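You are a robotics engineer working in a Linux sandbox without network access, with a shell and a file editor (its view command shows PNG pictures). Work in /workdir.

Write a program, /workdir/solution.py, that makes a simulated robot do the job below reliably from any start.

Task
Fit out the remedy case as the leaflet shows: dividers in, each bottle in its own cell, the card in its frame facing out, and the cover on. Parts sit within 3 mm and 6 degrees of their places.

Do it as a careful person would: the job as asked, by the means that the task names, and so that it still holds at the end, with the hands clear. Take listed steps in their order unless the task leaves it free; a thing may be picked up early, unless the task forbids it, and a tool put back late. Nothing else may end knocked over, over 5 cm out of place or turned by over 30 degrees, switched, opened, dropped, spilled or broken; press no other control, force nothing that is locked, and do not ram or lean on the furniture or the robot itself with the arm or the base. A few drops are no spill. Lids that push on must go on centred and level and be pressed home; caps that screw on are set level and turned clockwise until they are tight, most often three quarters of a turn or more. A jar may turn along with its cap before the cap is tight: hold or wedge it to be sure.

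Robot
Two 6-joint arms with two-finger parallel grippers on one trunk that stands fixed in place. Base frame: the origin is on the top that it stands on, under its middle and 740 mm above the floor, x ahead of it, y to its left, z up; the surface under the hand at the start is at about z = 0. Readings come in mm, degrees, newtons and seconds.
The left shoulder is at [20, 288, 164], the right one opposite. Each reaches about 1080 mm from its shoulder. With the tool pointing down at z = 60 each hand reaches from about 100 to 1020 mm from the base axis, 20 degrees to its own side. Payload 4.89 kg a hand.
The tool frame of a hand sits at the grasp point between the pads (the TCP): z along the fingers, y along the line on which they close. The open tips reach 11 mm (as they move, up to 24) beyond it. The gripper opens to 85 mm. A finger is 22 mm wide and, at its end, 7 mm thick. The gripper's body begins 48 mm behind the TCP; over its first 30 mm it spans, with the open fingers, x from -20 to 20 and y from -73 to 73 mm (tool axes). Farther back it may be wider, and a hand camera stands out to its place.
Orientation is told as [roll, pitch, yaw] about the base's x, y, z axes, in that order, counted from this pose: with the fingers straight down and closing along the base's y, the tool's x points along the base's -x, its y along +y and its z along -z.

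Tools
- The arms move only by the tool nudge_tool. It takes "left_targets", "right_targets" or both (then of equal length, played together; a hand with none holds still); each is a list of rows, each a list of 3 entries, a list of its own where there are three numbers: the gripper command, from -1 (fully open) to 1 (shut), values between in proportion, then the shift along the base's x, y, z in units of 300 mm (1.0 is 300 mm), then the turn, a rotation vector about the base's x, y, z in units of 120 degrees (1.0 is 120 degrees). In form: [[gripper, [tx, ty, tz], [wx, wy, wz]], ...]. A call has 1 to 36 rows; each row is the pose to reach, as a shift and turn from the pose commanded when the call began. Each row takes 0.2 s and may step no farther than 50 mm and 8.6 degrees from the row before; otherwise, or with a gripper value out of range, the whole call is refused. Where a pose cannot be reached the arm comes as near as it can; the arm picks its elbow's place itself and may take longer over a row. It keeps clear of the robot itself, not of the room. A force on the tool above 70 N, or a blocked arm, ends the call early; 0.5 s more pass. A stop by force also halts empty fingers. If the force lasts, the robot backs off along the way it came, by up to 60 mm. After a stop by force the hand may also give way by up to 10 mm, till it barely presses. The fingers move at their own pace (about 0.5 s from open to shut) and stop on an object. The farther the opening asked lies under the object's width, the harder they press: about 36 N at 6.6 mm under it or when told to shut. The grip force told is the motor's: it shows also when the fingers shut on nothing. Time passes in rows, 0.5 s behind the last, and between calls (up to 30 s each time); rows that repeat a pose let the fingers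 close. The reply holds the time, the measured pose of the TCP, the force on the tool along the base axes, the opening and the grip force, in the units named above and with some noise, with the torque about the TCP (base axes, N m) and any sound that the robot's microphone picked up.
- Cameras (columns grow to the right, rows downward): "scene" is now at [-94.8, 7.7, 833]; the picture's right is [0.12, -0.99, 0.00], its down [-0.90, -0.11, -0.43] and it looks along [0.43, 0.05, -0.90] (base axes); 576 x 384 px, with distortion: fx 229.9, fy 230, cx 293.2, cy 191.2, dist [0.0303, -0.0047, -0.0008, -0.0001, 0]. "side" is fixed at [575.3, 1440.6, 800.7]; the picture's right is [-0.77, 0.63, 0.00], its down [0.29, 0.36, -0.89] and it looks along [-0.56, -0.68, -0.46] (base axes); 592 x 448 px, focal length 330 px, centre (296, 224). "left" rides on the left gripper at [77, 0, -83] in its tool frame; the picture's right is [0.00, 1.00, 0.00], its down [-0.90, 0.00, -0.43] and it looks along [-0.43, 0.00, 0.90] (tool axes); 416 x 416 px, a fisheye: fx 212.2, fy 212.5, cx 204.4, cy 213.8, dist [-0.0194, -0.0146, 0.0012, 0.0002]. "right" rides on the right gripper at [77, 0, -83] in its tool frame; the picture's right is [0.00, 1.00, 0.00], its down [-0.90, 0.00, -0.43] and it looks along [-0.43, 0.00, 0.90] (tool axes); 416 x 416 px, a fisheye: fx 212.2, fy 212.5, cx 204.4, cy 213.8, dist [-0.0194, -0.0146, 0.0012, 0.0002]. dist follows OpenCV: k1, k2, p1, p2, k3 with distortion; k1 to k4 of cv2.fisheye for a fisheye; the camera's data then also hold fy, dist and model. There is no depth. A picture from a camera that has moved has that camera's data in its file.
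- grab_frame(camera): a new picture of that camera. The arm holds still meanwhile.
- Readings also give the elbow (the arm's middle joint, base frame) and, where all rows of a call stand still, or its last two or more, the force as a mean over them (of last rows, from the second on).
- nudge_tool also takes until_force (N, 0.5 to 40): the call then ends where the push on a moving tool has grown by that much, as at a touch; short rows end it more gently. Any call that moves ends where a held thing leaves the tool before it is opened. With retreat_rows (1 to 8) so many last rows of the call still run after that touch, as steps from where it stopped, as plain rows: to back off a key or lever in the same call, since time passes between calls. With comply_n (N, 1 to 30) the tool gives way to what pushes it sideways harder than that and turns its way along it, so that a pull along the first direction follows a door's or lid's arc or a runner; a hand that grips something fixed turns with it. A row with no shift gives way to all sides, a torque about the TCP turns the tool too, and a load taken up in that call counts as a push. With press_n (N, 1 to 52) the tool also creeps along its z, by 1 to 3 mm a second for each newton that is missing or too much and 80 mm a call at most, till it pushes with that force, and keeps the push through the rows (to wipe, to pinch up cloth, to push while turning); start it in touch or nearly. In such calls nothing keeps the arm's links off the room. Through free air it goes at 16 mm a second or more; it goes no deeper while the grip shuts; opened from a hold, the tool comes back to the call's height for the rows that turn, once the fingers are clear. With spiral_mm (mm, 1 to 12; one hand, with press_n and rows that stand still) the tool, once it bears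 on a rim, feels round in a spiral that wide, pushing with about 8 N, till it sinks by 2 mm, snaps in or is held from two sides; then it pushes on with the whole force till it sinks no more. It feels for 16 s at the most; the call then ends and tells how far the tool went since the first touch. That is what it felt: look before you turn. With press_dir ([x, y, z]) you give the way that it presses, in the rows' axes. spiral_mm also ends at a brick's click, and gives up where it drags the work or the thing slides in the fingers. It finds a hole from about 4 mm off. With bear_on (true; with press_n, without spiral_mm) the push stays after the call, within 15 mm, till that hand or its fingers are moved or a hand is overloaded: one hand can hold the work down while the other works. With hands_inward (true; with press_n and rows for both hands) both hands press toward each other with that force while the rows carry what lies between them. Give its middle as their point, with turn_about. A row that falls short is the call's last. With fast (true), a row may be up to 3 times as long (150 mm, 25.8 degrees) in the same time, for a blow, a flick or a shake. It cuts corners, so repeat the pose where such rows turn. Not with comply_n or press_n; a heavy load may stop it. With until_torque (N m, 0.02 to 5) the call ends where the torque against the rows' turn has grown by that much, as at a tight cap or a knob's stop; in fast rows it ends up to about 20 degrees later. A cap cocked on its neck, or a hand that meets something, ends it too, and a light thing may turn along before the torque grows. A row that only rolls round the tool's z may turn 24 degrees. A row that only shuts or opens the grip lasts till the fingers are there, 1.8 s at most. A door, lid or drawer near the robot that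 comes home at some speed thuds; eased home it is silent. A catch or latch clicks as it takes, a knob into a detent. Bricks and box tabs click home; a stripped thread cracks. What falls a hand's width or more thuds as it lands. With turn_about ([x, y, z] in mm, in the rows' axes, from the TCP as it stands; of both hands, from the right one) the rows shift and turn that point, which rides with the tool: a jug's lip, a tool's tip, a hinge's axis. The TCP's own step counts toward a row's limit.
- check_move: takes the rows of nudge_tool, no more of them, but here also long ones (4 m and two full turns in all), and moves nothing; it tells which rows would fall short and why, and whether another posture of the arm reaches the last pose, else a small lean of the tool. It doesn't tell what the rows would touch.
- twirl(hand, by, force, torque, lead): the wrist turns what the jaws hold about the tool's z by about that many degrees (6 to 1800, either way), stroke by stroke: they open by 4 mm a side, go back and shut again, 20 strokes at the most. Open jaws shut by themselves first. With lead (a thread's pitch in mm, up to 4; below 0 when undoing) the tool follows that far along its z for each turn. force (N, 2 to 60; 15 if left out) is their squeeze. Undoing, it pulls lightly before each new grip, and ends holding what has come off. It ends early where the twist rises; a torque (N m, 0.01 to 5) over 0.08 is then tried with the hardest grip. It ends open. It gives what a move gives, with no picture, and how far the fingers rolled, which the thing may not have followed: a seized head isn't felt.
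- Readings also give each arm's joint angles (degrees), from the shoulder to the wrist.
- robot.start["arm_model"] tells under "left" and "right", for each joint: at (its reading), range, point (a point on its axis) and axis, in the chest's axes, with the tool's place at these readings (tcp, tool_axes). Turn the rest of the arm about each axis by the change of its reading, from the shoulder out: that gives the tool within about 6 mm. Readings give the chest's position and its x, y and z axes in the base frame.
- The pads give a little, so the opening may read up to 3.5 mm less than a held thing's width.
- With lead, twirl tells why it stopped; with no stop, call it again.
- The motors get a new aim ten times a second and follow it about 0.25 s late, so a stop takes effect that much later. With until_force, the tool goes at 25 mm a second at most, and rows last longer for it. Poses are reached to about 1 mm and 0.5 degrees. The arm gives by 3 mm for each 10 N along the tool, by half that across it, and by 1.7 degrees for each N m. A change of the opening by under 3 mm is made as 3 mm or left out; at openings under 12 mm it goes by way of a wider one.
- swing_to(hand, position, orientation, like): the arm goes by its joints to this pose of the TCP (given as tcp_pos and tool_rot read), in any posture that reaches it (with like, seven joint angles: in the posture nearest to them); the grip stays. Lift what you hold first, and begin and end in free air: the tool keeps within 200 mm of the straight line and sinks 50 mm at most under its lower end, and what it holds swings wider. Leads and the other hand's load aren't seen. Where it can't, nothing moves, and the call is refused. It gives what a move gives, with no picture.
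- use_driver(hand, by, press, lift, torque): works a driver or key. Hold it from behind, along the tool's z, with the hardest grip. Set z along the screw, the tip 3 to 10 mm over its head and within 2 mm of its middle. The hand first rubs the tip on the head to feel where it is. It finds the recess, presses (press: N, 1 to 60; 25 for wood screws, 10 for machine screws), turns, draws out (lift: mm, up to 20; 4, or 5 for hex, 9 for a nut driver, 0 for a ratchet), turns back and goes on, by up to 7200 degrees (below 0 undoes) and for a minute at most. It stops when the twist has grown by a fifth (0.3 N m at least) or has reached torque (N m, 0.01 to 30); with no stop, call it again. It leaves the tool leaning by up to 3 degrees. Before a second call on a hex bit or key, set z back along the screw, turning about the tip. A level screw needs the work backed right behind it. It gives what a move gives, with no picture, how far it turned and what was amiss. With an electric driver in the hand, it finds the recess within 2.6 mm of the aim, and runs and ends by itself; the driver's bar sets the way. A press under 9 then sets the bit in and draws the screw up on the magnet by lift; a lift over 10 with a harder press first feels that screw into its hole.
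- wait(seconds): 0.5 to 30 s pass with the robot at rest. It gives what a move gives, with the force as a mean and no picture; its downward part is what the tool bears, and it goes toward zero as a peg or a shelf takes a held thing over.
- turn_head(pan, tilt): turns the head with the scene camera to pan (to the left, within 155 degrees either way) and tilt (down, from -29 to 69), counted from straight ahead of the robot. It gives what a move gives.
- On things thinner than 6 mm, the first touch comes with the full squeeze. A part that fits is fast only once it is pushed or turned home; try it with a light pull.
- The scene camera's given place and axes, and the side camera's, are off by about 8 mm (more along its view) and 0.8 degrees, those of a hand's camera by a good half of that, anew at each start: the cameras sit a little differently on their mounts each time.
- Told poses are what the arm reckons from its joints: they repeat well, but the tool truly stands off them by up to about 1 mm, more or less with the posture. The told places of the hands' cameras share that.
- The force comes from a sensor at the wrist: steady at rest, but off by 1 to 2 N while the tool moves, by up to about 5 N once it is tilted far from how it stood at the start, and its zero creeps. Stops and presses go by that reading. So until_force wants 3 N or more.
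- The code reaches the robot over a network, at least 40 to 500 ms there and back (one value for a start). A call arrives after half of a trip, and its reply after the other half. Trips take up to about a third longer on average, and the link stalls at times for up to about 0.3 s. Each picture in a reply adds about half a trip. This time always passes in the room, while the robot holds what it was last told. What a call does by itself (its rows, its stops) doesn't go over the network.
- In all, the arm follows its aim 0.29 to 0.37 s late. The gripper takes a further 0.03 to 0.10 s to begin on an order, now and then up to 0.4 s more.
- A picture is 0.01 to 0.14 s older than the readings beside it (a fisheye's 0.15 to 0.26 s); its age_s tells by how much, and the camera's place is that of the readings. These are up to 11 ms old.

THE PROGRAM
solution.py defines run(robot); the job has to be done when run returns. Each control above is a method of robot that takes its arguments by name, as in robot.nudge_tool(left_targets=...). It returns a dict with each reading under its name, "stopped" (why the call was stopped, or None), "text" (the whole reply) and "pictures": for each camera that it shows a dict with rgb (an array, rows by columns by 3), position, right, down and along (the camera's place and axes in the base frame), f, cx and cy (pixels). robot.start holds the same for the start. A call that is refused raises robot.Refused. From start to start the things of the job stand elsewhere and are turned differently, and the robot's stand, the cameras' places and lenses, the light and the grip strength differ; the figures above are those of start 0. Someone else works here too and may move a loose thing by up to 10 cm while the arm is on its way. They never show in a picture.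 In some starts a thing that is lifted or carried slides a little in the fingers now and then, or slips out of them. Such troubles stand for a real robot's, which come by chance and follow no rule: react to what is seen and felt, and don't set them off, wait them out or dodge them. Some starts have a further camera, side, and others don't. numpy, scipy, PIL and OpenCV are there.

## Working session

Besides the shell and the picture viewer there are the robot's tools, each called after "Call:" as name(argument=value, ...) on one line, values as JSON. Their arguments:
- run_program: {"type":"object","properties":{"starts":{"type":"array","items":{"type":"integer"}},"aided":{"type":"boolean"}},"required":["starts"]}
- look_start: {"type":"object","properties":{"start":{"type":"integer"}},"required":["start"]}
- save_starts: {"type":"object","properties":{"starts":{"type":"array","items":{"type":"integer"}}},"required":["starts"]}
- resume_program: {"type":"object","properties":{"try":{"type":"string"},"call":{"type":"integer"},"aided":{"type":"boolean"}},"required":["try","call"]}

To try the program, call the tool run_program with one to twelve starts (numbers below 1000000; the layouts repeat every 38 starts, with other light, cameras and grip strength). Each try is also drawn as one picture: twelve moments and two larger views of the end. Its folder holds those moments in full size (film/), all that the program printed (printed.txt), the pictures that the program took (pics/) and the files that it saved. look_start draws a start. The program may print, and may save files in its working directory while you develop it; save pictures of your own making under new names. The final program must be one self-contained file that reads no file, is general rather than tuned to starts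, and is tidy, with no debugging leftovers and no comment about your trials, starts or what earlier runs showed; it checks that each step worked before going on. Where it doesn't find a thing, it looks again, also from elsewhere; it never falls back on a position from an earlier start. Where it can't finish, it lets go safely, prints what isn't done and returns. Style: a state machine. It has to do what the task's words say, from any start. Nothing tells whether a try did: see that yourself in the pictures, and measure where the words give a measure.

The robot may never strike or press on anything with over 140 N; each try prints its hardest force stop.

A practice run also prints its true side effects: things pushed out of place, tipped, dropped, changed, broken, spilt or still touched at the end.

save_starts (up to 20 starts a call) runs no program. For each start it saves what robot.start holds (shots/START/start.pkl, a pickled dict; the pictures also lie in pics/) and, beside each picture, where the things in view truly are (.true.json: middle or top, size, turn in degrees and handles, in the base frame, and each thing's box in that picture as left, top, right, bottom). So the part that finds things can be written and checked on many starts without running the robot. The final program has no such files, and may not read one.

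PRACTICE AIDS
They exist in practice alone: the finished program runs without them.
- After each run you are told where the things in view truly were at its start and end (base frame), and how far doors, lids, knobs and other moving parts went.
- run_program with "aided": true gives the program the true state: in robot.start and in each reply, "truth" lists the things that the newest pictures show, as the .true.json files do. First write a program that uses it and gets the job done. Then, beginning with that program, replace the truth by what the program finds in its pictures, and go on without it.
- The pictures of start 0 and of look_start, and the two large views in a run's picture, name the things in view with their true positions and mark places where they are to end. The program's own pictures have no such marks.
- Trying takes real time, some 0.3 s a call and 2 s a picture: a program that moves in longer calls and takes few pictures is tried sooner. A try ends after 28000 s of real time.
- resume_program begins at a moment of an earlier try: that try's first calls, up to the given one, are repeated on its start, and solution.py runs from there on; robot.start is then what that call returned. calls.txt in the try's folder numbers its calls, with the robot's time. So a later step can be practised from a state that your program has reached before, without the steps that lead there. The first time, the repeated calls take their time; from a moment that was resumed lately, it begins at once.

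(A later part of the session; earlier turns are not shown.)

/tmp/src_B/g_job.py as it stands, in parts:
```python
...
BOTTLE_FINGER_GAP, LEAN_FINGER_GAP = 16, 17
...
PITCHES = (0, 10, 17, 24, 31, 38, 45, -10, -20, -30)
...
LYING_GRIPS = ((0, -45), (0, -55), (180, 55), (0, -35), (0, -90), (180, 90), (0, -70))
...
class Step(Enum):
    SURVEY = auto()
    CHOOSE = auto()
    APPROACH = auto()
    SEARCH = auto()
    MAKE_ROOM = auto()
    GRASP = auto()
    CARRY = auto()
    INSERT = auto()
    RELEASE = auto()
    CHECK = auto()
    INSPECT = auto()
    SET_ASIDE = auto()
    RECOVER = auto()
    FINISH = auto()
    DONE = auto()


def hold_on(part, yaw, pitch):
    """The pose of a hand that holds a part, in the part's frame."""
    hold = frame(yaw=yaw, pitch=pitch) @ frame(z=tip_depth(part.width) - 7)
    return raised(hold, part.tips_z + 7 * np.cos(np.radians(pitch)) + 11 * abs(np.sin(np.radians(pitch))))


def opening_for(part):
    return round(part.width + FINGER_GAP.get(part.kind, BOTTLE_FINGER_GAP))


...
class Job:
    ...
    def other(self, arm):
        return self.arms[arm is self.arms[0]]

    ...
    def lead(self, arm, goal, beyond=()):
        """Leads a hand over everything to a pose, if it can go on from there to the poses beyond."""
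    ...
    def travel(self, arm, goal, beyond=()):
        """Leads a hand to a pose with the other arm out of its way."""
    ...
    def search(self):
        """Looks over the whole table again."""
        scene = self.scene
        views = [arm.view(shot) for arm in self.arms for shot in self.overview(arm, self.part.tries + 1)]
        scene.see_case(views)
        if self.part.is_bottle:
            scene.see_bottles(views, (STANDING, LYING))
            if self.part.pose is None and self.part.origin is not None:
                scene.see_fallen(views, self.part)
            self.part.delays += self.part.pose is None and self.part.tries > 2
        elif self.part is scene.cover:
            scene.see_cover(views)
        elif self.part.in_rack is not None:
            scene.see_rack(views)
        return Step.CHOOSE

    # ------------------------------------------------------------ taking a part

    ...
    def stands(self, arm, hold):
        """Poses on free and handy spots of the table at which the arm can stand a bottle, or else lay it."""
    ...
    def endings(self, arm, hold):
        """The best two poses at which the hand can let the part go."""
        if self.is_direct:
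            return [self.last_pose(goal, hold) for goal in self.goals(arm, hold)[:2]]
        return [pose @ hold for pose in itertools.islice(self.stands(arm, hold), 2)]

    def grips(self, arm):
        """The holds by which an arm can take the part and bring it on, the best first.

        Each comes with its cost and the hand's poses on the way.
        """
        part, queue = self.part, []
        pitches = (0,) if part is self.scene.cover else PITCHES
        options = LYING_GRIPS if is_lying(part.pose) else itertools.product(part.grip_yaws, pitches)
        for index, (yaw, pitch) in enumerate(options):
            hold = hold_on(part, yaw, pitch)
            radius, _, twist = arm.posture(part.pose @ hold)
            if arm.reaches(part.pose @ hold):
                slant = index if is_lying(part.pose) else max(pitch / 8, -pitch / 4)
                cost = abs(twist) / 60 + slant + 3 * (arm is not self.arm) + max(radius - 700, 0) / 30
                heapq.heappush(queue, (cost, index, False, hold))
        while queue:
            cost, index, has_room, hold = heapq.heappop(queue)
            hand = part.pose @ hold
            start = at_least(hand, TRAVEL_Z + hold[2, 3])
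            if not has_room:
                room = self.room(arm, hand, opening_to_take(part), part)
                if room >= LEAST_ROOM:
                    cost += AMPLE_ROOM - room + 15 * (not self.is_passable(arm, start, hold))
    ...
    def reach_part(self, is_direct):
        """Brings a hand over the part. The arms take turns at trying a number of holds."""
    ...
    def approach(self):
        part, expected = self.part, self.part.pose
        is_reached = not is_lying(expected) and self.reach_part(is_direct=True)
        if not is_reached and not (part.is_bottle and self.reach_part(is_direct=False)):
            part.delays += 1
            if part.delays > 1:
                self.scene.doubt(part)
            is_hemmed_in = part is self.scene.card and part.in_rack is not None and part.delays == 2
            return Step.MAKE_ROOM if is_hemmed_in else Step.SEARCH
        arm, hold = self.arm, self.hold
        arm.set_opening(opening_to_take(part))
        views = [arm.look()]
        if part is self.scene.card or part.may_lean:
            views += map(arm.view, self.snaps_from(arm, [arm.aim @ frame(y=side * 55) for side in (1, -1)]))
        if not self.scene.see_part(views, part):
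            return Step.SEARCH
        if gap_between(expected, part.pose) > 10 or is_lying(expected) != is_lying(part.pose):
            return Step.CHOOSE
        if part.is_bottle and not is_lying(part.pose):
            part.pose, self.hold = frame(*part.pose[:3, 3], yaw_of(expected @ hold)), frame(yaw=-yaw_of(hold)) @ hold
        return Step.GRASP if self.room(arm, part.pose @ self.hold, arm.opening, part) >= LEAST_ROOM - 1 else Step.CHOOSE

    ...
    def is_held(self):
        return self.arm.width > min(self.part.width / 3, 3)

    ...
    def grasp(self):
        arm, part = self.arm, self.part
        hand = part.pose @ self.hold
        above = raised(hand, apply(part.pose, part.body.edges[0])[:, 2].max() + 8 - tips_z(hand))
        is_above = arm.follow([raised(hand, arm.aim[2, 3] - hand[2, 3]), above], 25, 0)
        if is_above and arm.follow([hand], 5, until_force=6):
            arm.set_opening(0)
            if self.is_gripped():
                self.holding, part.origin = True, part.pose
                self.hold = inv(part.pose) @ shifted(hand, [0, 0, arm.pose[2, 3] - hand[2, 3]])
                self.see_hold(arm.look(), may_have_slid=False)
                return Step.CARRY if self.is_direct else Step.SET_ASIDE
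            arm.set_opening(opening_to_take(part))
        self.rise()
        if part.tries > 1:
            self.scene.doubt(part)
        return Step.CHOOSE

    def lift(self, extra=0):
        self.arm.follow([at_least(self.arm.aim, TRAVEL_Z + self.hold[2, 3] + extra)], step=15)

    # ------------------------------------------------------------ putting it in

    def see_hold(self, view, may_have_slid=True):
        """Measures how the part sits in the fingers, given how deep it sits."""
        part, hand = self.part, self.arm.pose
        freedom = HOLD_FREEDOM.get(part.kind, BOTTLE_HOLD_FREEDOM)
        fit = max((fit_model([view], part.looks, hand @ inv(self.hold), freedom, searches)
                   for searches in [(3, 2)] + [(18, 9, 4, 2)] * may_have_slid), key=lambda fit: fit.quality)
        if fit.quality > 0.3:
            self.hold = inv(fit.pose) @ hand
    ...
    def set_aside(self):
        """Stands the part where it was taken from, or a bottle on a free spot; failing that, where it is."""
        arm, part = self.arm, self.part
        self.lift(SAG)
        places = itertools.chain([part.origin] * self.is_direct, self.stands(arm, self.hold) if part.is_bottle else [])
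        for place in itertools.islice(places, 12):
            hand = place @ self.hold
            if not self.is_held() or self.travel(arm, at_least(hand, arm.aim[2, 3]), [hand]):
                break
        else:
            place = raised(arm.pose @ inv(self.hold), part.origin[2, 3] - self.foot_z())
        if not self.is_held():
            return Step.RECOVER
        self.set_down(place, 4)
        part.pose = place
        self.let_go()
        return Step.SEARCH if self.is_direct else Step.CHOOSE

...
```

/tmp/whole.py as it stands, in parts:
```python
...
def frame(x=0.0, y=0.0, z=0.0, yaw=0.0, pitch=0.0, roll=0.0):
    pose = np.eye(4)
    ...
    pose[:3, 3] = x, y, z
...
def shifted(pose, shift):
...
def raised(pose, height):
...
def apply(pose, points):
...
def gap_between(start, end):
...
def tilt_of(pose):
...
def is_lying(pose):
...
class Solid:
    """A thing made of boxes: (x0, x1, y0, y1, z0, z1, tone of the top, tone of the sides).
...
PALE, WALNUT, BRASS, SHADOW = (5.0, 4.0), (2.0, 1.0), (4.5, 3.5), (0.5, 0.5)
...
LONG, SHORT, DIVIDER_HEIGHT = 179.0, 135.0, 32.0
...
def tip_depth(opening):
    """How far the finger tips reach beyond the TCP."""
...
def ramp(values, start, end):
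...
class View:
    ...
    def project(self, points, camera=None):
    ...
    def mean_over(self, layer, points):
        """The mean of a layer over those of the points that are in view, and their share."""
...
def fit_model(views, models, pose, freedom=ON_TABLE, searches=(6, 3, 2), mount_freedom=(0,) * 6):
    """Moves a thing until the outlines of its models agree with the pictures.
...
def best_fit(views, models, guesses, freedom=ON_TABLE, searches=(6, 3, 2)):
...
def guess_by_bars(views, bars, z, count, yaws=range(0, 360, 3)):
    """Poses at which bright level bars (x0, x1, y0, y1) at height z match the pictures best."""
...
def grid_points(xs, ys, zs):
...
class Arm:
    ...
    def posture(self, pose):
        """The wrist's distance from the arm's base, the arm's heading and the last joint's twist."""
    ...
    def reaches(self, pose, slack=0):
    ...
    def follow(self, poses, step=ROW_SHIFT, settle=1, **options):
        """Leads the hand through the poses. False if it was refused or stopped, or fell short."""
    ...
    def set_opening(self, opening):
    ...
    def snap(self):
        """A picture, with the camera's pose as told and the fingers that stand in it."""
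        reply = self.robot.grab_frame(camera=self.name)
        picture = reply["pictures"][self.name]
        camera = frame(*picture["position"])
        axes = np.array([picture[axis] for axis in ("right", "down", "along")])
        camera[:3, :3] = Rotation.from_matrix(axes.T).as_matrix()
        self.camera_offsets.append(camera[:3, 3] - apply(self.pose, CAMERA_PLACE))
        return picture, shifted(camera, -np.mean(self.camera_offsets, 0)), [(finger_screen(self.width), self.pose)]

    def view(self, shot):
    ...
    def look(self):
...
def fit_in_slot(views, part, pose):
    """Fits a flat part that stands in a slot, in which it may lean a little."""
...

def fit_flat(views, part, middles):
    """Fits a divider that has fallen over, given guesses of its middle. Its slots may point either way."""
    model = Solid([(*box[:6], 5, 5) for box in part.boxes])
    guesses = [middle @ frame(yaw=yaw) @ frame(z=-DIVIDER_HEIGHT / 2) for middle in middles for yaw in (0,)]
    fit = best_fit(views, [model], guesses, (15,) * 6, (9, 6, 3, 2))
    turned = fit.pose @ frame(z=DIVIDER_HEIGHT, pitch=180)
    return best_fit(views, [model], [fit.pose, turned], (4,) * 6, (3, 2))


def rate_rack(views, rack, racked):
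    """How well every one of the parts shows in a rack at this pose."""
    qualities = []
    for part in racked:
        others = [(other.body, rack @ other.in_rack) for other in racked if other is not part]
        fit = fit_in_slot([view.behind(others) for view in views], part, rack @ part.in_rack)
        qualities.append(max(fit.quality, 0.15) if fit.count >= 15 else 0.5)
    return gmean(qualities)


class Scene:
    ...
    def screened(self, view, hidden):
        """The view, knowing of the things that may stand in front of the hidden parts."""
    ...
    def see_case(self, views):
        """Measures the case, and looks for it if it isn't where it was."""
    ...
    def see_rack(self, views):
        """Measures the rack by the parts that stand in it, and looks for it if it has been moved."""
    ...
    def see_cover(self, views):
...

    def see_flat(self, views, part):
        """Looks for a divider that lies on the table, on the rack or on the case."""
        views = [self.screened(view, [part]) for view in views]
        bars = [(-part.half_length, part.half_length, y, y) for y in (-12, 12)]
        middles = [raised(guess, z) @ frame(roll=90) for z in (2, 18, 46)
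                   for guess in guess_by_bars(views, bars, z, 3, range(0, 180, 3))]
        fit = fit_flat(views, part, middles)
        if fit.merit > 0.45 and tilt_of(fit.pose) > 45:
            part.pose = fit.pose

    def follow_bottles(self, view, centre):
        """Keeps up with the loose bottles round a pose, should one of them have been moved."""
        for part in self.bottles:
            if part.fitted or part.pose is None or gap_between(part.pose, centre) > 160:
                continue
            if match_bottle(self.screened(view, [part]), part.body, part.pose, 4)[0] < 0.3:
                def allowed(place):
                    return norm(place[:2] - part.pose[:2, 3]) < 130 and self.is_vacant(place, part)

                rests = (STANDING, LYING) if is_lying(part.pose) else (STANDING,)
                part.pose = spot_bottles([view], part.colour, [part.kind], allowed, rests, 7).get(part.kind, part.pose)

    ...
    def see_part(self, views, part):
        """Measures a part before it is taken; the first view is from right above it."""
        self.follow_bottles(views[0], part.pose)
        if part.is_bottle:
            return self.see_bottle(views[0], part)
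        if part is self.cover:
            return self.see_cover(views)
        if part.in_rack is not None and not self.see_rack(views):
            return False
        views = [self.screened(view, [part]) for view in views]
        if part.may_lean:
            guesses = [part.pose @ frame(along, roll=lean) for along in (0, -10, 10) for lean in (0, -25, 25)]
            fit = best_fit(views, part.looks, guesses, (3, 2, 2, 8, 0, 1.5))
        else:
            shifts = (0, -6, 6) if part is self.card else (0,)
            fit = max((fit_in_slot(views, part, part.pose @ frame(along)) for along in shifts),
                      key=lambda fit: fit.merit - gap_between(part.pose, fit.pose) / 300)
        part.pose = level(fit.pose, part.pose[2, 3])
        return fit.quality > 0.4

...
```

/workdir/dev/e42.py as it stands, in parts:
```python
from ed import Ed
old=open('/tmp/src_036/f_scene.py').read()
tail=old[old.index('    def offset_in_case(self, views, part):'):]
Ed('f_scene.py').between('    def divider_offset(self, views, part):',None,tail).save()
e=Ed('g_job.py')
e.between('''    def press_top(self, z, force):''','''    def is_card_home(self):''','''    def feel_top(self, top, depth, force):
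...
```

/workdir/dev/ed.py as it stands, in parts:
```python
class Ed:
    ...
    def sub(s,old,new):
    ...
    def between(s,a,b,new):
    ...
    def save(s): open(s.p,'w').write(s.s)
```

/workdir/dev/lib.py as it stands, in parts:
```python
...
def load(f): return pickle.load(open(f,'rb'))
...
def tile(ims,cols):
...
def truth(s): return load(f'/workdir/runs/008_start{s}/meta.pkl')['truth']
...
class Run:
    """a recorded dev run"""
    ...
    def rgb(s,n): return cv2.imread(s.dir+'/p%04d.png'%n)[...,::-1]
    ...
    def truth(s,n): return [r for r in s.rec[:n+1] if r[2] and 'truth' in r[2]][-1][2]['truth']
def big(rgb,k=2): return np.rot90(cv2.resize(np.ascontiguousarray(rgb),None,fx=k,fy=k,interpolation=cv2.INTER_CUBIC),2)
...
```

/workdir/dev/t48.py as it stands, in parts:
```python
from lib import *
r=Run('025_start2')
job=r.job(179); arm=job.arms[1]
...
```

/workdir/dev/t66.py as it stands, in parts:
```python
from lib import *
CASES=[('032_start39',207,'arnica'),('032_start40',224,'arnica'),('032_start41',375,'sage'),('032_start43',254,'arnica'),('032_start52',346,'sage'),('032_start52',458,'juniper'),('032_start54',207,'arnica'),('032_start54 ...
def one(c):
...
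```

```bash
cd /workdir/dev; cat > t_e.py <<'E'
from ed import Ed
e=Ed('f_scene.py')
e.between('def fit_flat(','def rate_rack(','''def fit_flat(views, part, guesses):
    """The pose of a divider that has fallen over, or None. Its slots may point the other way than guessed."""
    model = Solid([(*box[:6], *[PALE[0]] * 2) for box in part.boxes])
    face = grid_points(np.linspace(-0.9, 0.9, 10) * part.half_length, (0,), (6, 26))

    def rating(fit):
        tones, shares = np.array([view.mean_over("pale", apply(fit.pose, face)) for view in views]).T
        return fit.merit * ramp(tones @ shares / (shares.sum() + 0.1), 1.0, 1.3) * (abs(tilt_of(fit.pose) - 90) < 45)

    pose = max((fit_model(views, [model], guess, (15,) * 6, (9, 6, 3, 2)) for guess in guesses), key=rating).pose
    fit = best_fit(views, [model], [pose, pose @ frame(z=DIVIDER_HEIGHT, pitch=180)], (4,) * 6, (3, 2))
    return fit.pose if rating(fit) > 0.55 else None


''')
e.between('    def see_flat(','    def follow_bottles(','''    def see_flat(self, views, part):
        """Looks for a divider that lies on the table, on the rack or on the case."""
        views = [self.screened(view, [part]) for view in views]
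        bars = [(-part.half_length, part.half_length, y, y) for y in (-12, 12)]
        guesses = [raised(guess, z) @ frame(roll=90) @ frame(z=-DIVIDER_HEIGHT / 2) for z in (2, 20, 48)
                   for guess in guess_by_bars(views, bars, z, 4, range(0, 180, 3))]
        pose = fit_flat(views, part, guesses)
        part.pose = part.pose if pose is None else pose

''')
e.sub('''            return self.see_cover(views)
        if part.in_rack''','''            return self.see_cover(views)
        if part.is_flat:
            part.pose = fit_flat([self.screened(view, [part]) for view in views], part, [part.pose])
            return part.pose is not None
        if part.in_rack''')
e.save()
E
cat ed.py; python3 t_e.py; grep -n "def rate_rack\|def follow_bottles" ../src/f_scene.py; cat > t_a.py <<'E'
from lib import *
import whole
from multiprocessing import Pool
def one(a):
    name,n0=a
    r=Run(name)
    ns=[n for n in range(n0,min(n0+45,len(r.rec))) if r.rec[n][0]=='grab_frame'][:8]
    job=r.job(ns[0]); views=[r.view(n) for n in ns]; part=job.part; 
    job.scene.see_case(views); job.scene.see_rack(views); part.pose=None
    out=[]
    f0=whole.best_fit
    def f(*a,**k):
        x=f0(*a,**k); 
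        face = grid_points(np.linspace(-0.9, 0.9, 10) * part.half_length, (0,), (6, 26))
        tones, shares = np.array([view.mean_over("pale", apply(x.pose, face)) for view in a[0]]).T
        out.append('q %.2f n %d tone %.2f tilt %d %s'%(x.quality,x.count,tones@shares/(shares.sum()+.1),tilt_of(x.pose),apply(x.pose,[0,0,16]))); return x
    whole.best_fit=f
    job.scene.see_flat(views,part); whole.best_fit=f0
    return name,n0,part.name,out, part.pose is not None
L=[('038_start107',88),('038_start107',124),('038_start104',117),('036_start88',59),('035_start80',159),('029_start20',92),('029_start3',142),('033_start40',114),('032_start43',59),('025_start2',162),('024_start14',343),('024_start30',344),('021_start34',109)]
def safe(a):
    try: return one(a)
    except Exception as e: return a,repr(e)
with Pool(2) as p:
    for x in p.imap(safe,L): print(x,flush=True)
E
python3 t_a.py
```

```text
class Ed:
    def __init__(s,name): s.p='/workdir/src/'+name; s.s=open(s.p).read()
    def sub(s,old,new):
        assert s.s.count(old)==1,(s.s.count(old),old); s.s=s.s.replace(old,new); return s
    def between(s,a,b,new):
        assert s.s.count(a)==1,(s.s.count(a),a); i=s.s.index(a); j=s.s.index(b,i) if b else len(s.s); s.s=s.s[:i]+new+s.s[j:]; return s
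    def save(s): open(s.p,'w').write(s.s)
45:def rate_rack(views, rack, racked):
182:    def follow_bottles(self, view, centre):
('038_start107', 88, 'long divider 2', ['q 0.93 n 578 tone 1.38 tilt 90 [285.96 355.83  20.95]'], True)
('038_start107', 124, 'long divider 2', ['q 0.94 n 637 tone 1.38 tilt 92 [285.7  355.84  20.65]'], True)
('038_start104', 117, 'short divider 1', ['q 0.68 n 252 tone 1.32 tilt 92 [ 543.43 -567.55   64.59]'], True)
('036_start88', 59, 'long divider 1', ['q 0.90 n 123 tone 1.20 tilt 92 [610.49 -23.11   3.03]'], False)
('035_start80', 159, 'short divider 3', ['q 0.68 n 673 tone 1.32 tilt 112 [337.57 273.24  10.61]'], True)
('029_start20', 92, 'long divider 2', ['q 0.53 n 369 tone 1.23 tilt 47 [ 526.08 -543.77   20.08]'], False)
('029_start3', 142, 'short divider 2', ['q 0.71 n 499 tone 1.27 tilt 101 [330.33 378.41  11.01]'], True)
('033_start40', 114, 'short divider 1', ['q 0.95 n 111 tone 1.27 tilt 94 [609.17  -4.43   5.36]'], True)
('032_start43', 59, 'long divider 1', ['q 0.45 n 357 tone 1.16 tilt 83 [ 576.23 -587.05   63.51]'], False)
('025_start2', 162, 'short divider 3', ['q 0.72 n 465 tone 1.50 tilt 85 [208.04 306.9   18.68]'], True)
('024_start14', 343, 'short divider 3', ['q 0.98 n 366 tone 1.57 tilt 84 [238.47 386.39  20.09]'], True)
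('024_start30', 344, 'short divider 3', ['q 0.82 n 154 tone 1.32 tilt 88 [602.26   9.28   7.5 ]'], True)
('021_start34', 109, 'short divider 1', ['q 0.95 n 151 tone 1.35 tilt 90 [ 608.22 -101.74    7.42]'], True)
```

```bash
cd /workdir/dev; cat > t_e.py <<'E'
from ed import Ed
e=Ed('f_scene.py')
e.between('def fit_flat(','def rate_rack(','''def fit_flat(views, part, guesses):
    """The pose of a divider that has fallen over, or None. Its slots tell it from other pale strips."""
    model = Solid([(*box[:6], *[PALE[0]] * 2) for box in part.boxes])
    found = []
    for guess in guesses:
        pose = fit_model(views, [model], guess, (15,) * 6, (9, 6, 3, 2)).pose
        wrong, right = sorted((fit_model(views, [model], pose @ turn, (4,) * 6, (3, 2))
                               for turn in (frame(), frame(z=DIVIDER_HEIGHT, pitch=180))), key=lambda fit: fit.merit)
        if abs(tilt_of(right.pose) - 90) < 45 and right.merit > max(0.55, wrong.merit + 0.03):
            found.append((2 * right.merit - wrong.merit, right.pose))
    return max(found, key=lambda entry: entry[0], default=(0, None))[1]


''')
e.sub('''                   for guess in guess_by_bars(views, bars, z, 4, range(0, 180, 3))]
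''','''                   for guess in guess_by_bars(views, bars, z, 4, range(0, 180, 3))
                   if min(gap_between(guess, self.case), gap_between(guess, part.origin)) < 200]
''')
e.save()
E
python3 t_e.py; cat > t_a.py <<'E'
from lib import *
import whole
from multiprocessing import Pool
def one(a):
    name,n0=a
    r=Run(name)
    ns=[n for n in range(n0,min(n0+45,len(r.rec))) if r.rec[n][0]=='grab_frame'][:8]
    job=r.job(ns[0]); views=[r.view(n) for n in ns]; part=job.part; 
    job.scene.see_case(views); job.scene.see_rack(views)
    if part.origin is None: part.origin=part.pose
    slot=fit_in_slot([job.scene.screened(v,[part]) for v in views],part,part.pose).quality if part.pose is not None else 0
    part.pose=None
    out=[]; L=[]
    f0=whole.fit_model
    def f(*a,**k):
        x=f0(*a,**k); L.append(x); return x
    whole.fit_model=f; t=time.time()
    job.scene.see_flat(views,part); whole.fit_model=f0
    for i in range(0,len(L),3):
        w,x=sorted(L[i+1:i+3],key=lambda f:f.merit)
        face = grid_points(np.linspace(-0.9, 0.9, 10) * part.half_length, (0,), (6, 26))
        tones, shares = np.array([view.mean_over("pale", apply(x.pose, face)) for view in views]).T
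        if x.merit>0.5 and abs(tilt_of(x.pose)-90)<45: out.append('\n      q %.2f/%.2f n %d tone %.2f tilt %d %s'%(x.merit,w.merit,x.count,tones@shares/(shares.sum()+.1),tilt_of(x.pose),apply(x.pose,[0,0,16])))
    tr=[(t['centre'],t['tilt']) for n in ns for t in r.truth(n) if 'divider' in t['name'] and t['tilt']>20][:1]
    return f"{name} {n0} {part.name} slot {slot:.2f} found {part.pose is not None} {time.time()-t:.0f}s truth {tr}"+''.join(out)
L=[('038_start107',88),('038_start104',117),('036_start88',59),('035_start80',159),('029_start20',92),('029_start3',142),('033_start40',114),('032_start43',59),('025_start2',162),('024_start14',343),('024_start30',344),('021_start34',109)]
def safe(a):
    try: return one(a)
    except Exception as e: return a,repr(e)
with Pool(2) as p:
    for x in p.imap(safe,L): print(x,flush=True)
E
python3 t_a.py
```

```text
038_start107 88 long divider 2 slot 0.28 found True 7s truth [([285.0, 355.0, 20.0], 90)]
      q 0.91/0.81 n 578 tone 1.38 tilt 90 [285.96 355.82  20.97]
      q 0.91/0.81 n 578 tone 1.38 tilt 90 [285.96 355.83  20.95]
      q 0.91/0.81 n 578 tone 1.38 tilt 90 [285.95 355.82  20.96]
      q 0.59/0.54 n 888 tone 0.90 tilt 86 [254.06  75.62  46.59]
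038_start104 117 short divider 1 slot 0.85 found False 6s truth []
      q 0.54/0.49 n 696 tone 0.97 tilt 70 [243.49  22.17  53.12]
036_start88 59 long divider 1 slot 0.84 found True 6s truth []
      q 0.56/0.52 n 530 tone 1.10 tilt 51 [442.87 360.37   3.86]
      q 0.52/0.51 n 534 tone 1.12 tilt 54 [443.62 373.15   4.09]
      q 0.52/0.51 n 946 tone 0.93 tilt 92 [346.09 105.11  46.02]
035_start80 159 short divider 3 slot 0.80 found True 8s truth []
      q 0.67/0.63 n 675 tone 1.32 tilt 111 [337.58 273.25  10.61]
      q 0.66/0.64 n 673 tone 1.32 tilt 112 [337.57 273.24  10.61]
      q 0.62/0.59 n 764 tone 1.03 tilt 78 [328.55 115.27  49.5 ]
029_start20 92 long divider 2 slot 0.82 found True 8s truth []
      q 0.56/0.51 n 594 tone 0.96 tilt 116 [145.04  91.9   48.73]
029_start3 142 short divider 2 slot 0.93 found True 13s truth []
      q 0.69/0.66 n 500 tone 1.27 tilt 102 [330.48 378.44  10.97]
      q 0.59/0.58 n 289 tone 1.12 tilt 66 [ 83.35 198.31 -14.67]
      q 0.69/0.67 n 501 tone 1.27 tilt 98 [329.76 378.33  11.06]
      q 0.69/0.67 n 499 tone 1.27 tilt 101 [330.33 378.41  11.01]
      q 0.70/0.67 n 502 tone 1.27 tilt 97 [329.68 378.35  11.04]
033_start40 114 short divider 1 slot 0.69 found False 11s truth []
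      q 0.56/0.55 n 90 tone 1.05 tilt 86 [473.63 166.82   3.22]
      q 0.61/0.60 n 727 tone 1.19 tilt 95 [305.02 339.33  13.81]
      q 0.63/0.62 n 708 tone 1.18 tilt 99 [300.48 338.19  13.83]
032_start43 59 long divider 1 slot 0.62 found True 8s truth []
      q 0.56/0.50 n 523 tone 0.92 tilt 101 [147.23  87.72  48.15]
025_start2 162 short divider 3 slot 0.22 found True 11s truth [([207.0, 306.0, 17.0], 85)]
      q 0.69/0.62 n 466 tone 1.50 tilt 86 [208.   306.87  18.66]
      q 0.56/0.53 n 527 tone 1.25 tilt 106 [308.25 338.36  14.58]
      q 0.70/0.62 n 467 tone 1.50 tilt 85 [207.99 306.91  18.62]
      q 0.56/0.54 n 516 tone 1.25 tilt 104 [308.29 338.33  14.58]
      q 0.70/0.62 n 465 tone 1.50 tilt 85 [208.04 306.9   18.68]
024_start14 343 short divider 3 slot 0.35 found True 9s truth [([239.0, 387.0, 20.0], 90)]
      q 0.94/0.86 n 366 tone 1.57 tilt 84 [238.47 386.39  20.09]
      q 0.61/0.59 n 499 tone 1.38 tilt 100 [301.44 375.43  13.18]
      q 0.66/0.62 n 507 tone 1.35 tilt 104 [314.71 380.87  13.23]
      q 0.94/0.86 n 368 tone 1.57 tilt 84 [238.49 386.36  20.11]
      q 0.61/0.59 n 499 tone 1.38 tilt 100 [301.43 375.44  13.23]
024_start30 344 short divider 3 slot 0.63 found True 9s truth [([286.0, 424.0, 27.0], 30)]
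      q 0.73/0.70 n 562 tone 1.27 tilt 104 [335.98 354.36  12.14]
      q 0.68/0.67 n 520 tone 1.25 tilt 81 [319.65 364.31  11.89]
      q 0.73/0.70 n 568 tone 1.27 tilt 103 [335.98 354.38  12.09]
      q 0.69/0.67 n 517 tone 1.25 tilt 81 [319.65 364.32  11.86]
      q 0.52/0.44 n 495 tone 1.03 tilt 109 [172.06 156.59  40.13]
021_start34 109 short divider 1 slot 0.00 found True 8s truth []
      q 0.64/0.59 n 662 tone 1.14 tilt 106 [284.72 280.05  12.6 ]
```

```bash
cd /workdir/dev; cat > t_e.py <<'E'
from ed import Ed
e=Ed('f_scene.py')
e.sub('wrong.merit + 0.03','wrong.merit + 0.05')
e.sub('''        """Looks for a divider that lies on the table, on the rack or on the case."""
        views = [self.screened(view, [part]) for view in views]
''','''        """Looks for a divider that doesn't stand in its slot, and may lie on the table, the rack or the case."""
        views = [self.screened(view, [part]) for view in views]
        if part.pose is not None and not is_lying(part.pose) and fit_in_slot(views, part, part.pose).quality > 0.5:
            return
''')
e.save()
e=Ed('g_job.py')
e.sub('''    GRASP = auto()
''','''    GRASP = auto()
    HAND_OVER = auto()
''')
e.sub('''def opening_for(part):''','''def holds_on(part):
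    """The ways to hold a part as it now rests, each with its cost."""
    if part.is_flat:
        # By its edges and near an end, which leaves its middle to the other hand.
        upright = frame(z=DIVIDER_HEIGHT / 2, roll=-90 * np.sign(part.pose[2, 1]))
        return [(4 / inset, shifted(upright @ frame(z=tip_depth(part.width) + 1, yaw=yaw), [x, 0, 0]))
                for inset in (12, 2) for x in (part.half_length - inset, inset - part.half_length) for yaw in (0, 180)]
    if is_lying(part.pose):
        return [(index, hold_on(part, *grip)) for index, grip in enumerate(LYING_GRIPS)]
    return [(max(pitch / 8, -pitch / 4), hold_on(part, yaw, pitch))
            for yaw in part.grip_yaws for pitch in ((0,) if part.kind == "cover" else PITCHES)]


def offers(arm, hold):
    """Poses of a hand that has a divider by its edges, at which its upper edge slants toward the other arm."""
    hands = [frame(x, 0, 220, yaw, roll=arm.side * 45) @ frame(yaw=flip) @ hold
             for yaw in (0, 30, -30) for x in (340, 260) for flip in (0, 180)]
    return [hand for hand in hands if tilt_of(hand) < 60 and arm.reaches(hand)]


def opening_for(part):''')
e.sub('''        elif self.part.in_rack is not None:
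            scene.see_rack(views)
        return Step.CHOOSE''','''        elif self.part.in_rack is not None:
            scene.see_rack(views)
        if self.part.kind == "divider" and self.part.origin is not None:
            scene.see_flat(views, self.part)
        return Step.CHOOSE''')
e.sub('''        return [pose @ hold for pose in itertools.islice(self.stands(arm, hold), 2)]
''','''        if self.part.is_flat:
            return offers(arm, hold)[:2]
        return [pose @ hold for pose in itertools.islice(self.stands(arm, hold), 2)]
''')
e.sub('''        pitches = (0,) if part is self.scene.cover else PITCHES
        options = LYING_GRIPS if is_lying(part.pose) else itertools.product(part.grip_yaws, pitches)
        for index, (yaw, pitch) in enumerate(options):
            hold = hold_on(part, yaw, pitch)
            radius, _, twist = arm.posture(part.pose @ hold)
            if arm.reaches(part.pose @ hold):
                slant = index if is_lying(part.pose) else max(pitch / 8, -pitch / 4)
                cost = abs(twist) / 60 + slant + 3 * (arm is not self.arm) + max(radius - 700, 0) / 30
''','''        for index, (cost, hold) in enumerate(holds_on(part)):
            radius, _, twist = arm.posture(part.pose @ hold)
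            if arm.reaches(part.pose @ hold):
                cost += abs(twist) / 60 + 3 * (arm is not self.arm) + max(radius - 700, 0) / 30
''')
e.sub('''        part, expected = self.part, self.part.pose
        is_reached = not is_lying(expected) and self.reach_part(is_direct=True)
        if not is_reached and not (part.is_bottle and self.reach_part(is_direct=False)):
''','''        part, expected = self.part, self.part.pose
        part.is_flat = part.kind == "divider" and is_lying(expected)
        is_reached = not is_lying(expected) and self.reach_part(is_direct=True)
        if not is_reached and not ((part.is_bottle or part.is_flat) and self.reach_part(is_direct=False)):
''')
e.sub('''        if part is self.scene.card or part.may_lean:''','''        if part is self.scene.card or part.may_lean or part.is_flat:''')
e.sub('''        if is_above and arm.follow([hand], 5, until_force=6):
            arm.set_opening(0)
''','''        if is_above and arm.follow([hand], 5, until_force=6):
            if part.is_flat and not arm.follow([raised(hand, -8)], 1, until_force=3):
                arm.follow([raised(arm.aim, 1.5)])
            arm.set_opening(0)
''')
e.sub('''                return Step.CARRY if self.is_direct else Step.SET_ASIDE
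''','''                return Step.CARRY if self.is_direct else Step.HAND_OVER if part.is_flat else Step.SET_ASIDE
''')
e.sub('''    # ------------------------------------------------------------ putting it in
''','''    def take_over(self, arm):
        """Takes a divider by its faces from the hand that offers it; gives the hold, or None."""
        part = copy.copy(self.part)
        part.is_flat = False
        for pitch, yaw in itertools.product(PITCHES, part.grip_yaws):
            hold = hold_on(part, yaw, pitch)
            hand = part.pose @ hold
            if arm.reaches(hand) and self.lead(arm, hand @ frame(z=70), [hand]):
                arm.set_opening(opening_for(part) + LEAN_FINGER_GAP)
                if arm.follow([hand], 5, until_force=5):
                    arm.set_opening(0)
                    if abs(arm.width - part.width) < 2:
                        return hold
                    arm.set_opening(opening_for(part))
                arm.follow([hand @ frame(z=70)])
                break
        return None

    def hand_over(self):
        """Passes a divider that is held by its edges to the other hand, which can stand it up."""
        giver, part = self.arm, self.part
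        self.lift()
        if not any(self.is_held() and self.travel(giver, hand) for hand in offers(giver, self.hold)):
            return Step.SET_ASIDE
        part.pose = giver.pose @ inv(self.hold)
        hold = self.take_over(self.other(giver))
        if hold is None:
            return Step.SET_ASIDE
        giver.set_opening(opening_for(part))
        giver.follow([giver.aim @ frame(z=70)], 20)
        self.arm, self.hold, self.is_direct, part.is_flat = self.other(giver), hold, True, False
        self.see_hold(self.arm.look())
        return Step.CARRY

    # ------------------------------------------------------------ putting it in
''')
e.sub('''        places = itertools.chain([part.origin] * self.is_direct, self.stands(arm, self.hold) if part.is_bottle else [])
''','''        places = [part.origin] * (self.is_direct or part.is_flat)
        places = itertools.chain(places, self.stands(arm, self.hold) if part.is_bottle else [])
''')
e.save()
E
python3 t_e.py; cd ..; cat > dev/stop2.py <<'E'
_choose = Job.choose
def _limited(self):
    return Step.DONE if self.part and self.part.tries > 6 else _choose(self)
Job.choose = _limited
E
python3 - <<'E'
import pickle
rec,states=pickle.load(open('/workdir/runs/038_start107/rec.pkl','rb'))
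print([(s[0],s[1]) for s in states if 80<s[0]<130])
E
python3 dev/build.py dev resume=038_start107:88 "stop=long divider 2" code=dev/stop2.py
```

```text
[(81, 'grasp'), (85, 'carry'), (86, 'recover'), (88, 'choose'), (88, 'search'), (114, 'choose'), (114, 'approach'), (123, 'search')]
resume at (88, 'search')
```

Call:
resume_program(try="038_start107", call=88, aided=true)

```text
start 107: the program ran to its end; ended at 349 s after 79 calls; force stops 0; side effects: none; picture: runs/042_start107/film.png
truly, at the start (base frame, mm): walnut remedy case middle [207.0, 78.0, 24.0], turned 85.0 degrees; long divider middle [296.0, 364.0, 22.0], turned -68.0 degrees; long divider middle [330.0, 377.0, 22.0], turned -68.0 degrees; short divider middle [196.0, 324.0, 22.0], turned -68.0 degrees; short divider middle [229.0, 338.0, 22.0], turned -68.0 degrees; short divider middle [263.0, 351.0, 22.0], turned -68.0 degrees; yarrow dropper bottle middle [326.0, -167.0, 52.0], turned -82.0 degrees; arnica dropper bottle middle [-17.0, 105.0, 52.0], turned -97.0 degrees; valerian dropper bottle middle [184.0, -262.0, 52.0], turned -161.0 degrees; nettle dropper bottle middle [381.0, -242.0, 52.0], turned -89.0 degrees; sage spray bottle middle [272.0, -70.0, 47.0], turned 64.0 degrees; chamomile spray bottle middle [58.0, -136.0, 47.0], turned 32.0 degrees; hawthorn spray bottle middle [5.0, -208.0, 47.0], turned -5.0 degrees; juniper spray bottle middle [316.0, -294.0, 47.0], turned 70.0 degrees; skullcap pill bottle middle [131.0, -86.0, 35.0], turned 111.0 degrees; fennel pill bottle middle [166.0, -168.0, 35.0], turned -44.0 degrees
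truly, at the end (base frame, mm): walnut remedy case middle [208.0, 85.0, 24.0], turned 85.0 degrees; long divider middle [226.0, 82.0, 24.0], turned 85.0 degrees; long divider middle [182.0, 87.0, 24.0], turned 85.0 degrees; short divider middle [197.0, 325.0, 22.0], turned -69.0 degrees; short divider middle [230.0, 338.0, 22.0], turned -69.0 degrees; short divider middle [262.0, 351.0, 22.0], turned -69.0 degrees; yarrow dropper bottle middle [326.0, -167.0, 52.0], turned -82.0 degrees; arnica dropper bottle middle [-17.0, 105.0, 52.0], turned -97.0 degrees; valerian dropper bottle middle [184.0, -262.0, 52.0], turned -161.0 degrees; nettle dropper bottle middle [381.0, -242.0, 52.0], turned -89.0 degrees; sage spray bottle middle [272.0, -70.0, 47.0], turned 64.0 degrees; chamomile spray bottle middle [58.0, -136.0, 47.0], turned 32.0 degrees; hawthorn spray bottle middle [5.0, -208.0, 47.0], turned -5.0 degrees; juniper spray bottle middle [316.0, -294.0, 47.0], turned 70.0 degrees; skullcap pill bottle middle [131.0, -86.0, 35.0], turned 111.0 degrees; fennel pill bottle middle [166.0, -168.0, 35.0], turned -44.0 degrees
calls 167 real 325 cpu 29 tries 1300000000000000000
```

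```bash
cd /workdir; grep -v '^ *fit \(fit_in\|nlarg\|see_case\|fit_flat\|rate\)' runs/042_start107/log.txt | sed 's/  */ /g; s/\.0\([],]\)/\1/g' | awk '/APPROACH/{f=1} f' | cut -c1-200 | head -70
```

```text
APPROACH long divider 2
 #116 240s r rows 19 pos [320.5, 276, 160.2] rot [-0.6, 0.3, 113.6] F [-0.7, 0.2, 0.8] T [-0.02, -0.09, -0.01] w 85.1 
 #117 242s r rows 3 pos [320.6, 275.9, 160.2] rot [-0.6, 0.3, 113.6] F [-0.6, 0, 1] T [-0.01, -0.08, -0.01] w 49.2 
 #118 grab_frame
 #120 250s l rows 36 pos [-17.1, 824.4, 600] rot [-0.1, 0, 119.6] F [0.9, 0.1, -0.5] T [0, 0.12, -0.01] w 16.7 
 #121 252s l rows 5 pos [-87.5, 804.7, 600.2] rot [0.1, 0.3, 130.2] F [0.5, -0.1, -0.3] T [0.05, 0.06, 0] w 16.7 
 #123 254s r rows 5 pos [270.2, 253.8, 159.6] rot [-0.6, 0.3, 113.6] F [0.6, 0.2, 0.3] T [-0.03, 0.1, -0.02] w 49.2 
 #124 grab_frame
 #126 256s r rows 6 pos [371.7, 297.2, 160.8] rot [-0.5, 0.3, 113.6] F [0.2, 0.3, 0.4] T [-0.05, 0.04, -0.01] w 49.2 
 #127 grab_frame
GRASP long divider 2
 #128 259s r rows 8 pos [320, 276.3, 54.2] rot [0.8, 0.2, 113.6] F [0.1, 1.1, 0.3] T [-0.15, 0.02, 0] w 49.2 
 #129 260s r rows 4 {'until_force': 6} pos [320.4, 276.3, 44] rot [1, -0.2, 113.6] F [0.2, 0.1, 0.9] T [-0.01, 0.04, 0.01] w 49.2 
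 #130 263s r rows 9 {'until_force': 3} pos [320.2, 276.2, 35.9] rot [1, -0.2, 113.6] F [0.5, 0.3, 0.1] T [-0.06, 0.1, 0.02] w 49.2 
 #131 264s r rows 3 pos [320.2, 276.2, 36] rot [1, -0.2, 113.6] F [0.7, 0.1, 0.2] T [-0.02, 0.12, 0] w 31.9 
 #132 grab_frame
 fit see_hold q 0.73 n 72 at [299.6, 362.2, 20.2, 89, 0.2, -66.4] moved [0.5, 0, 0, -0, 0, -0]
HAND_OVER long divider 2
 #133 267s r rows 9 pos [320.3, 276.1, 145.7] rot [1, -0.2, 113.6] F [0.4, 0, 0.2] T [-0.01, 0.07, -0.03] w 31.9 
 #135 272s r rows 19 pos [252.8, 0, 242] rot [45, 0.2, 0.2] F [1.2, -0.5, -0.8] T [0.06, 0.14, 0.05] w 31.9 
 #137 280s l rows 36 pos [485.1, 327.5, 367.1] rot [-34, 0.2, 31.3] F [0.9, -0.6, 0.4] T [0.15, 0.15, -0.04] w 16.7 
 #138 284s l rows 13 pos [339.4, 74.4, 294.1] rot [-45.2, 0.3, 0.3] F [1.1, 0.1, 0] T [0.05, 0.13, -0.08] w 16.7 
 #139 285s l rows 3 pos [339.7, 74.6, 293.1] rot [-45.2, 0.3, 0.3] F [1.1, -0.2, 0.3] T [0.11, 0.13, -0.07] w 38.0 
 #140 289s l rows 16 {'until_force': 5} pos [340, 25.4, 244.2] rot [-45.2, 0.3, 0.3] F [0.8, -0.3, -0.4] T [0.05, 0.13, -0.06] w 38.0 
 #141 291s l rows 3 pos [340, 25.6, 244.2] rot [-45.2, 0.2, 0.2] F [0.9, 0.5, 0.1] T [0.04, 0.07, -0.16] w 4.0 
 #142 292s r rows 3 pos [252.7, -0.1, 242] rot [45.1, 0.2, -0.2] F [1, -1.3, -1.6] T [0.25, 0.11, 0.04] w 49.6 
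 #143 294s r rows 5 pos [252.6, -49.3, 291.8] rot [45.1, 0.2, -0.3] F [1.6, -0.9, -1.3] T [0.18, 0.17, 0.09] w 49.6 
 #144 grab_frame
 held long divider [-0, -0.2, -19] tilt 45
 fit see_hold q 0.60 n 102 at [339.6, 0.2, 220.1, 45.2, -0.1, -179.9] moved [0.4, 0.8, 0, -0, 0, -0.1]
 fit see_hold q 0.66 n 102 at [339.5, 0.2, 220.1, 45.2, -0.1, -179.9] moved [0.5, 0.8, 0, -0, 0, -0.2]
CARRY long divider 2
 #145 296s l rows 2 pos [340, 25.4, 244.2] rot [-45.2, 0.3, 0.3] F [0.7, -0.3, 0] T [0.1, 0.12, -0.05] w 4.0 
 #147 300s r rows 14 pos [450, -286.1, 600] rot [0, -0.2, 0] F [-0.1, 0.3, 0] T [-0.04, 0, -0.01] w 49.6 
 #149 306s l rows 28 pos [224.4, 64.6, 164.6] rot [0.1, -0.1, -95.3] F [0.1, 0.1, 0.2] T [0, 0, 0.02] w 4.0 
 #150 grab_frame
 held long divider [-0.5, 0.5, -19.6] tilt 0
INSERT long divider 2
 #152 308s l rows 4 pos [269.4, 73.7, 106.9] rot [-0.1, 0, -95.7] F [0, -0.3, 0.8] T [0.05, 0, 0] w 4.0 
 #153 313s l rows 25 {'until_force': 14} pos [269.6, 73, 83.2] rot [-0.1, 0.2, -95.7] F [-0.3, 0, 3] T [0.12, -0.02, 0.01] w 4.0 STOP stopped in row 21 (left hand): the force on the tool changed by as
 #154 315s l rows 6 pos [226, 78.1, 88] rot [-0.1, 0.2, -95.2] F [0.2, -0.2, 0.1] T [0.05, 0.03, 0.02] w 4.0 
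 #155 grab_frame
 held long divider [-0.8, -0, -19] tilt 0
 fit see_hold q 0.82 n 102 at [225.6, 78.4, 52.8, 0, 0, 84.3] moved [-0.3, -0.4, 0, 0, 0, -0.3]
 fit see_hold q 0.82 n 102 at [225.6, 78.4, 52.8, 0, 0, 84.4] moved [-0.3, -0.4, 0, 0, 0, -0.3]
 #156 317s l rows 2 pos [225.6, 76.4, 88.1] rot [-0.1, -1.6, -95.2] F [0.3, 0.1, 0.2] T [0.01, 0.06, -0.02] w 4.0 
 #157 325s l rows 36 {'until_force': 8} pos [224.4, 77.2, 74.8] rot [-0.2, -2, -95] F [0, 0.3, -0.1] T [-0.04, 0, 0.01] w 4.0 
 #158 330s l rows 22 {'until_force': 8} pos [225.4, 83.4, 70.1] rot [0.1, -0.2, -94.8] F [1.4, 0.2, 0.7] T [0, -0.09, 0.03] w 4.0 
 TRUTH walnut remedy case [206, 81, 24] yaw 85.0 -> [208, 85, 24] yaw 85.0 tilt 0
 #159 331s l rows 2 pos [225.4, 83.5, 71.1] rot [0, -0.2, -94.8] F [-0.4, -0.3, 0.5] T [0.06, -0.06, 0.01] w 4.0 
 #160 337s l rows 26 {'until_force': 9} pos [226.1, 82.3, 43.3] rot [0.1, 0.2, -95.2] F [-1.4, 1, 1.7] T [-0.05, 0.01, 0.03] w 4.0 STOP stopped in row 24 (left hand): the force on the tool changed by 
RELEASE long divider 2
 #161 338s l rows 3 pos [227.1, 82.3, 43.3] rot [0.1, 0.2, -95.2] F [-0.6, -0.1, 0.9] T [0.02, -0.07, -0.02] w 16.7 
 #162 340s l rows 6 pos [227.1, 82.4, 159.8] rot [0.1, 0.2, -95.2] F [0, -0.3, -0.5] T [0.06, -0.01, -0.03] w 16.7 
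CHECK long divider 2
 #163 grab_frame
 fit offset_in_case q 0.95 n 108 at [225.7, 82.7, 8, 0, 0, 84.5] moved [-0.1, -0.3, 0, 0, 0, 0]
 #164 342s l rows 3 pos [227.1, 82.4, 159.6] rot [0.1, 0.2, -95.2] F [0.1, -0.3, -0.4] T [0.06, 0.01, -0.03] w 0.0 
 #165 344s l rows 3 pos [226.9, 82.4, 107.1] rot [0.1, 0.2, -95.2] F [-0.4, -0.2, 0.7] T [0.04, -0.03, 0.01] w 0.0 
 #166 348s l rows 18 {'until_force': 6} pos [227.1, 82.1, 63.7] rot [0.1, 0.2, -95.2] F [-0.2, -0.2, 1.7] T [0.01, -0.02, 0.04] w 0.0 
 #167 349s l rows 4 pos [227, 82.6, 170.1] rot [0.1, 0.2, -95.1] F [0.3, 0, -0.1] T [0.02, 0.04, 0] w 0.0 
```

View /workdir/runs/042_start107/film.png

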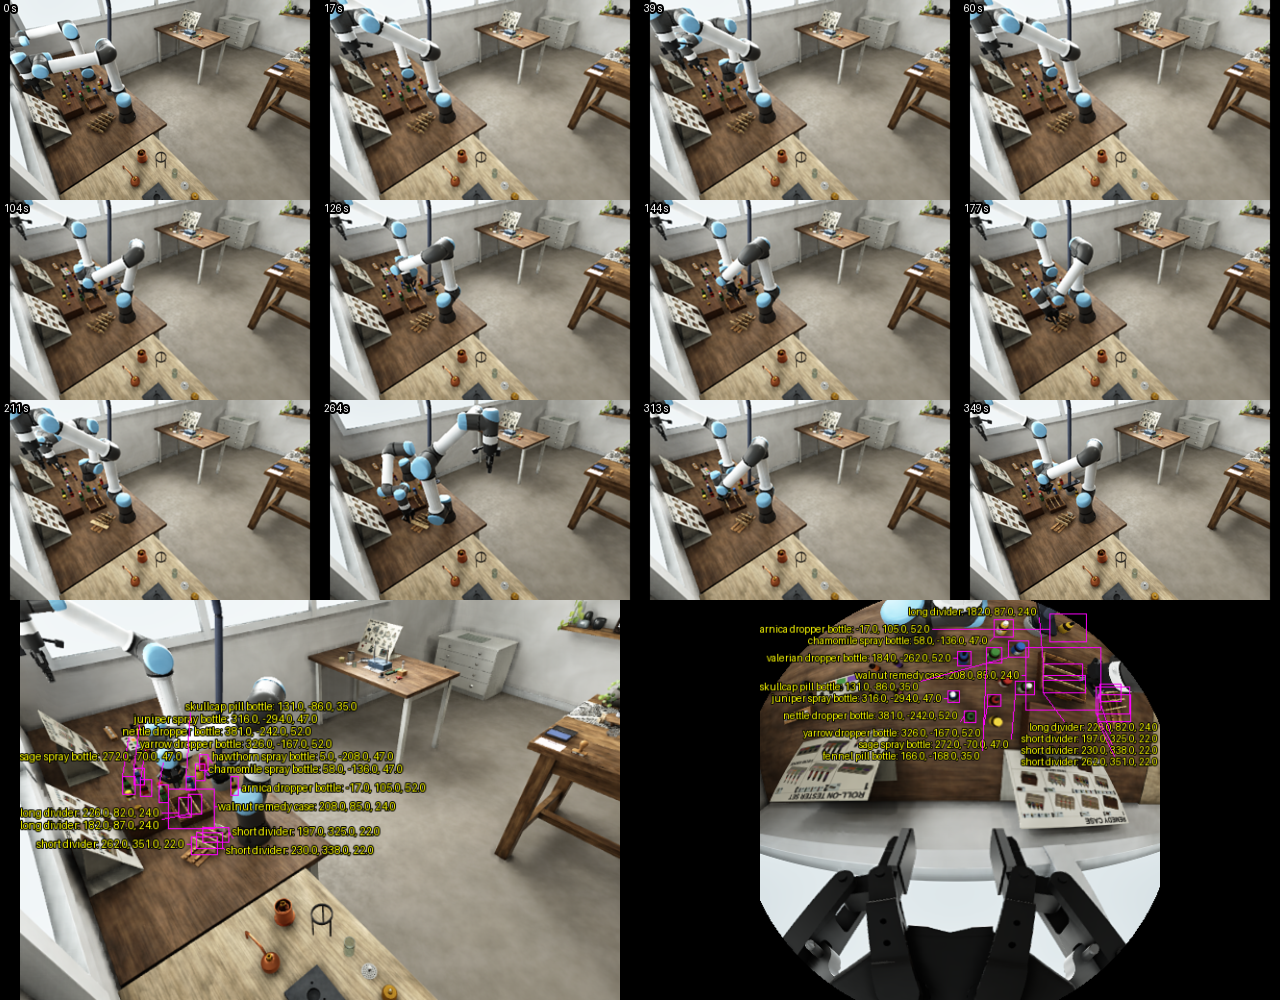

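```bash
cd /workdir/dev; cat > t_a.py <<'E'
from lib import *
r=Run('038_start104')
ns=[n for n in range(392,423) if r.rec[n][0]=='grab_frame']; print(ns)
ims=[]
for n in ns[:5]+ns[7:9]:
    v=r.view(n); c=v.project(np.array([[270,68,50.]]))[0].astype(int); a=np.clip(c-45,0,326)
    ims.append(big(r.rgb(n)[a[1]:a[1]+90,a[0]:a[0]+90],4))
save(tile(ims,4),'/workdir/v/a104.png')
print([t for t in r.truth(ns[0]) if 'skull' in t['name']])
E
python3 t_a.py
```

```text
[393, 399, 402, 405, 408, 413, 416, 419, 422]
[{'name': 'skullcap pill bottle', 'centre': [270.0, 68.0, 43.0], 'size': [35.0, 35.0, 70.0], 'yaw': -98.0, 'tilt': 180, 'foot_top_z': [8.0, 78.0]}]
```

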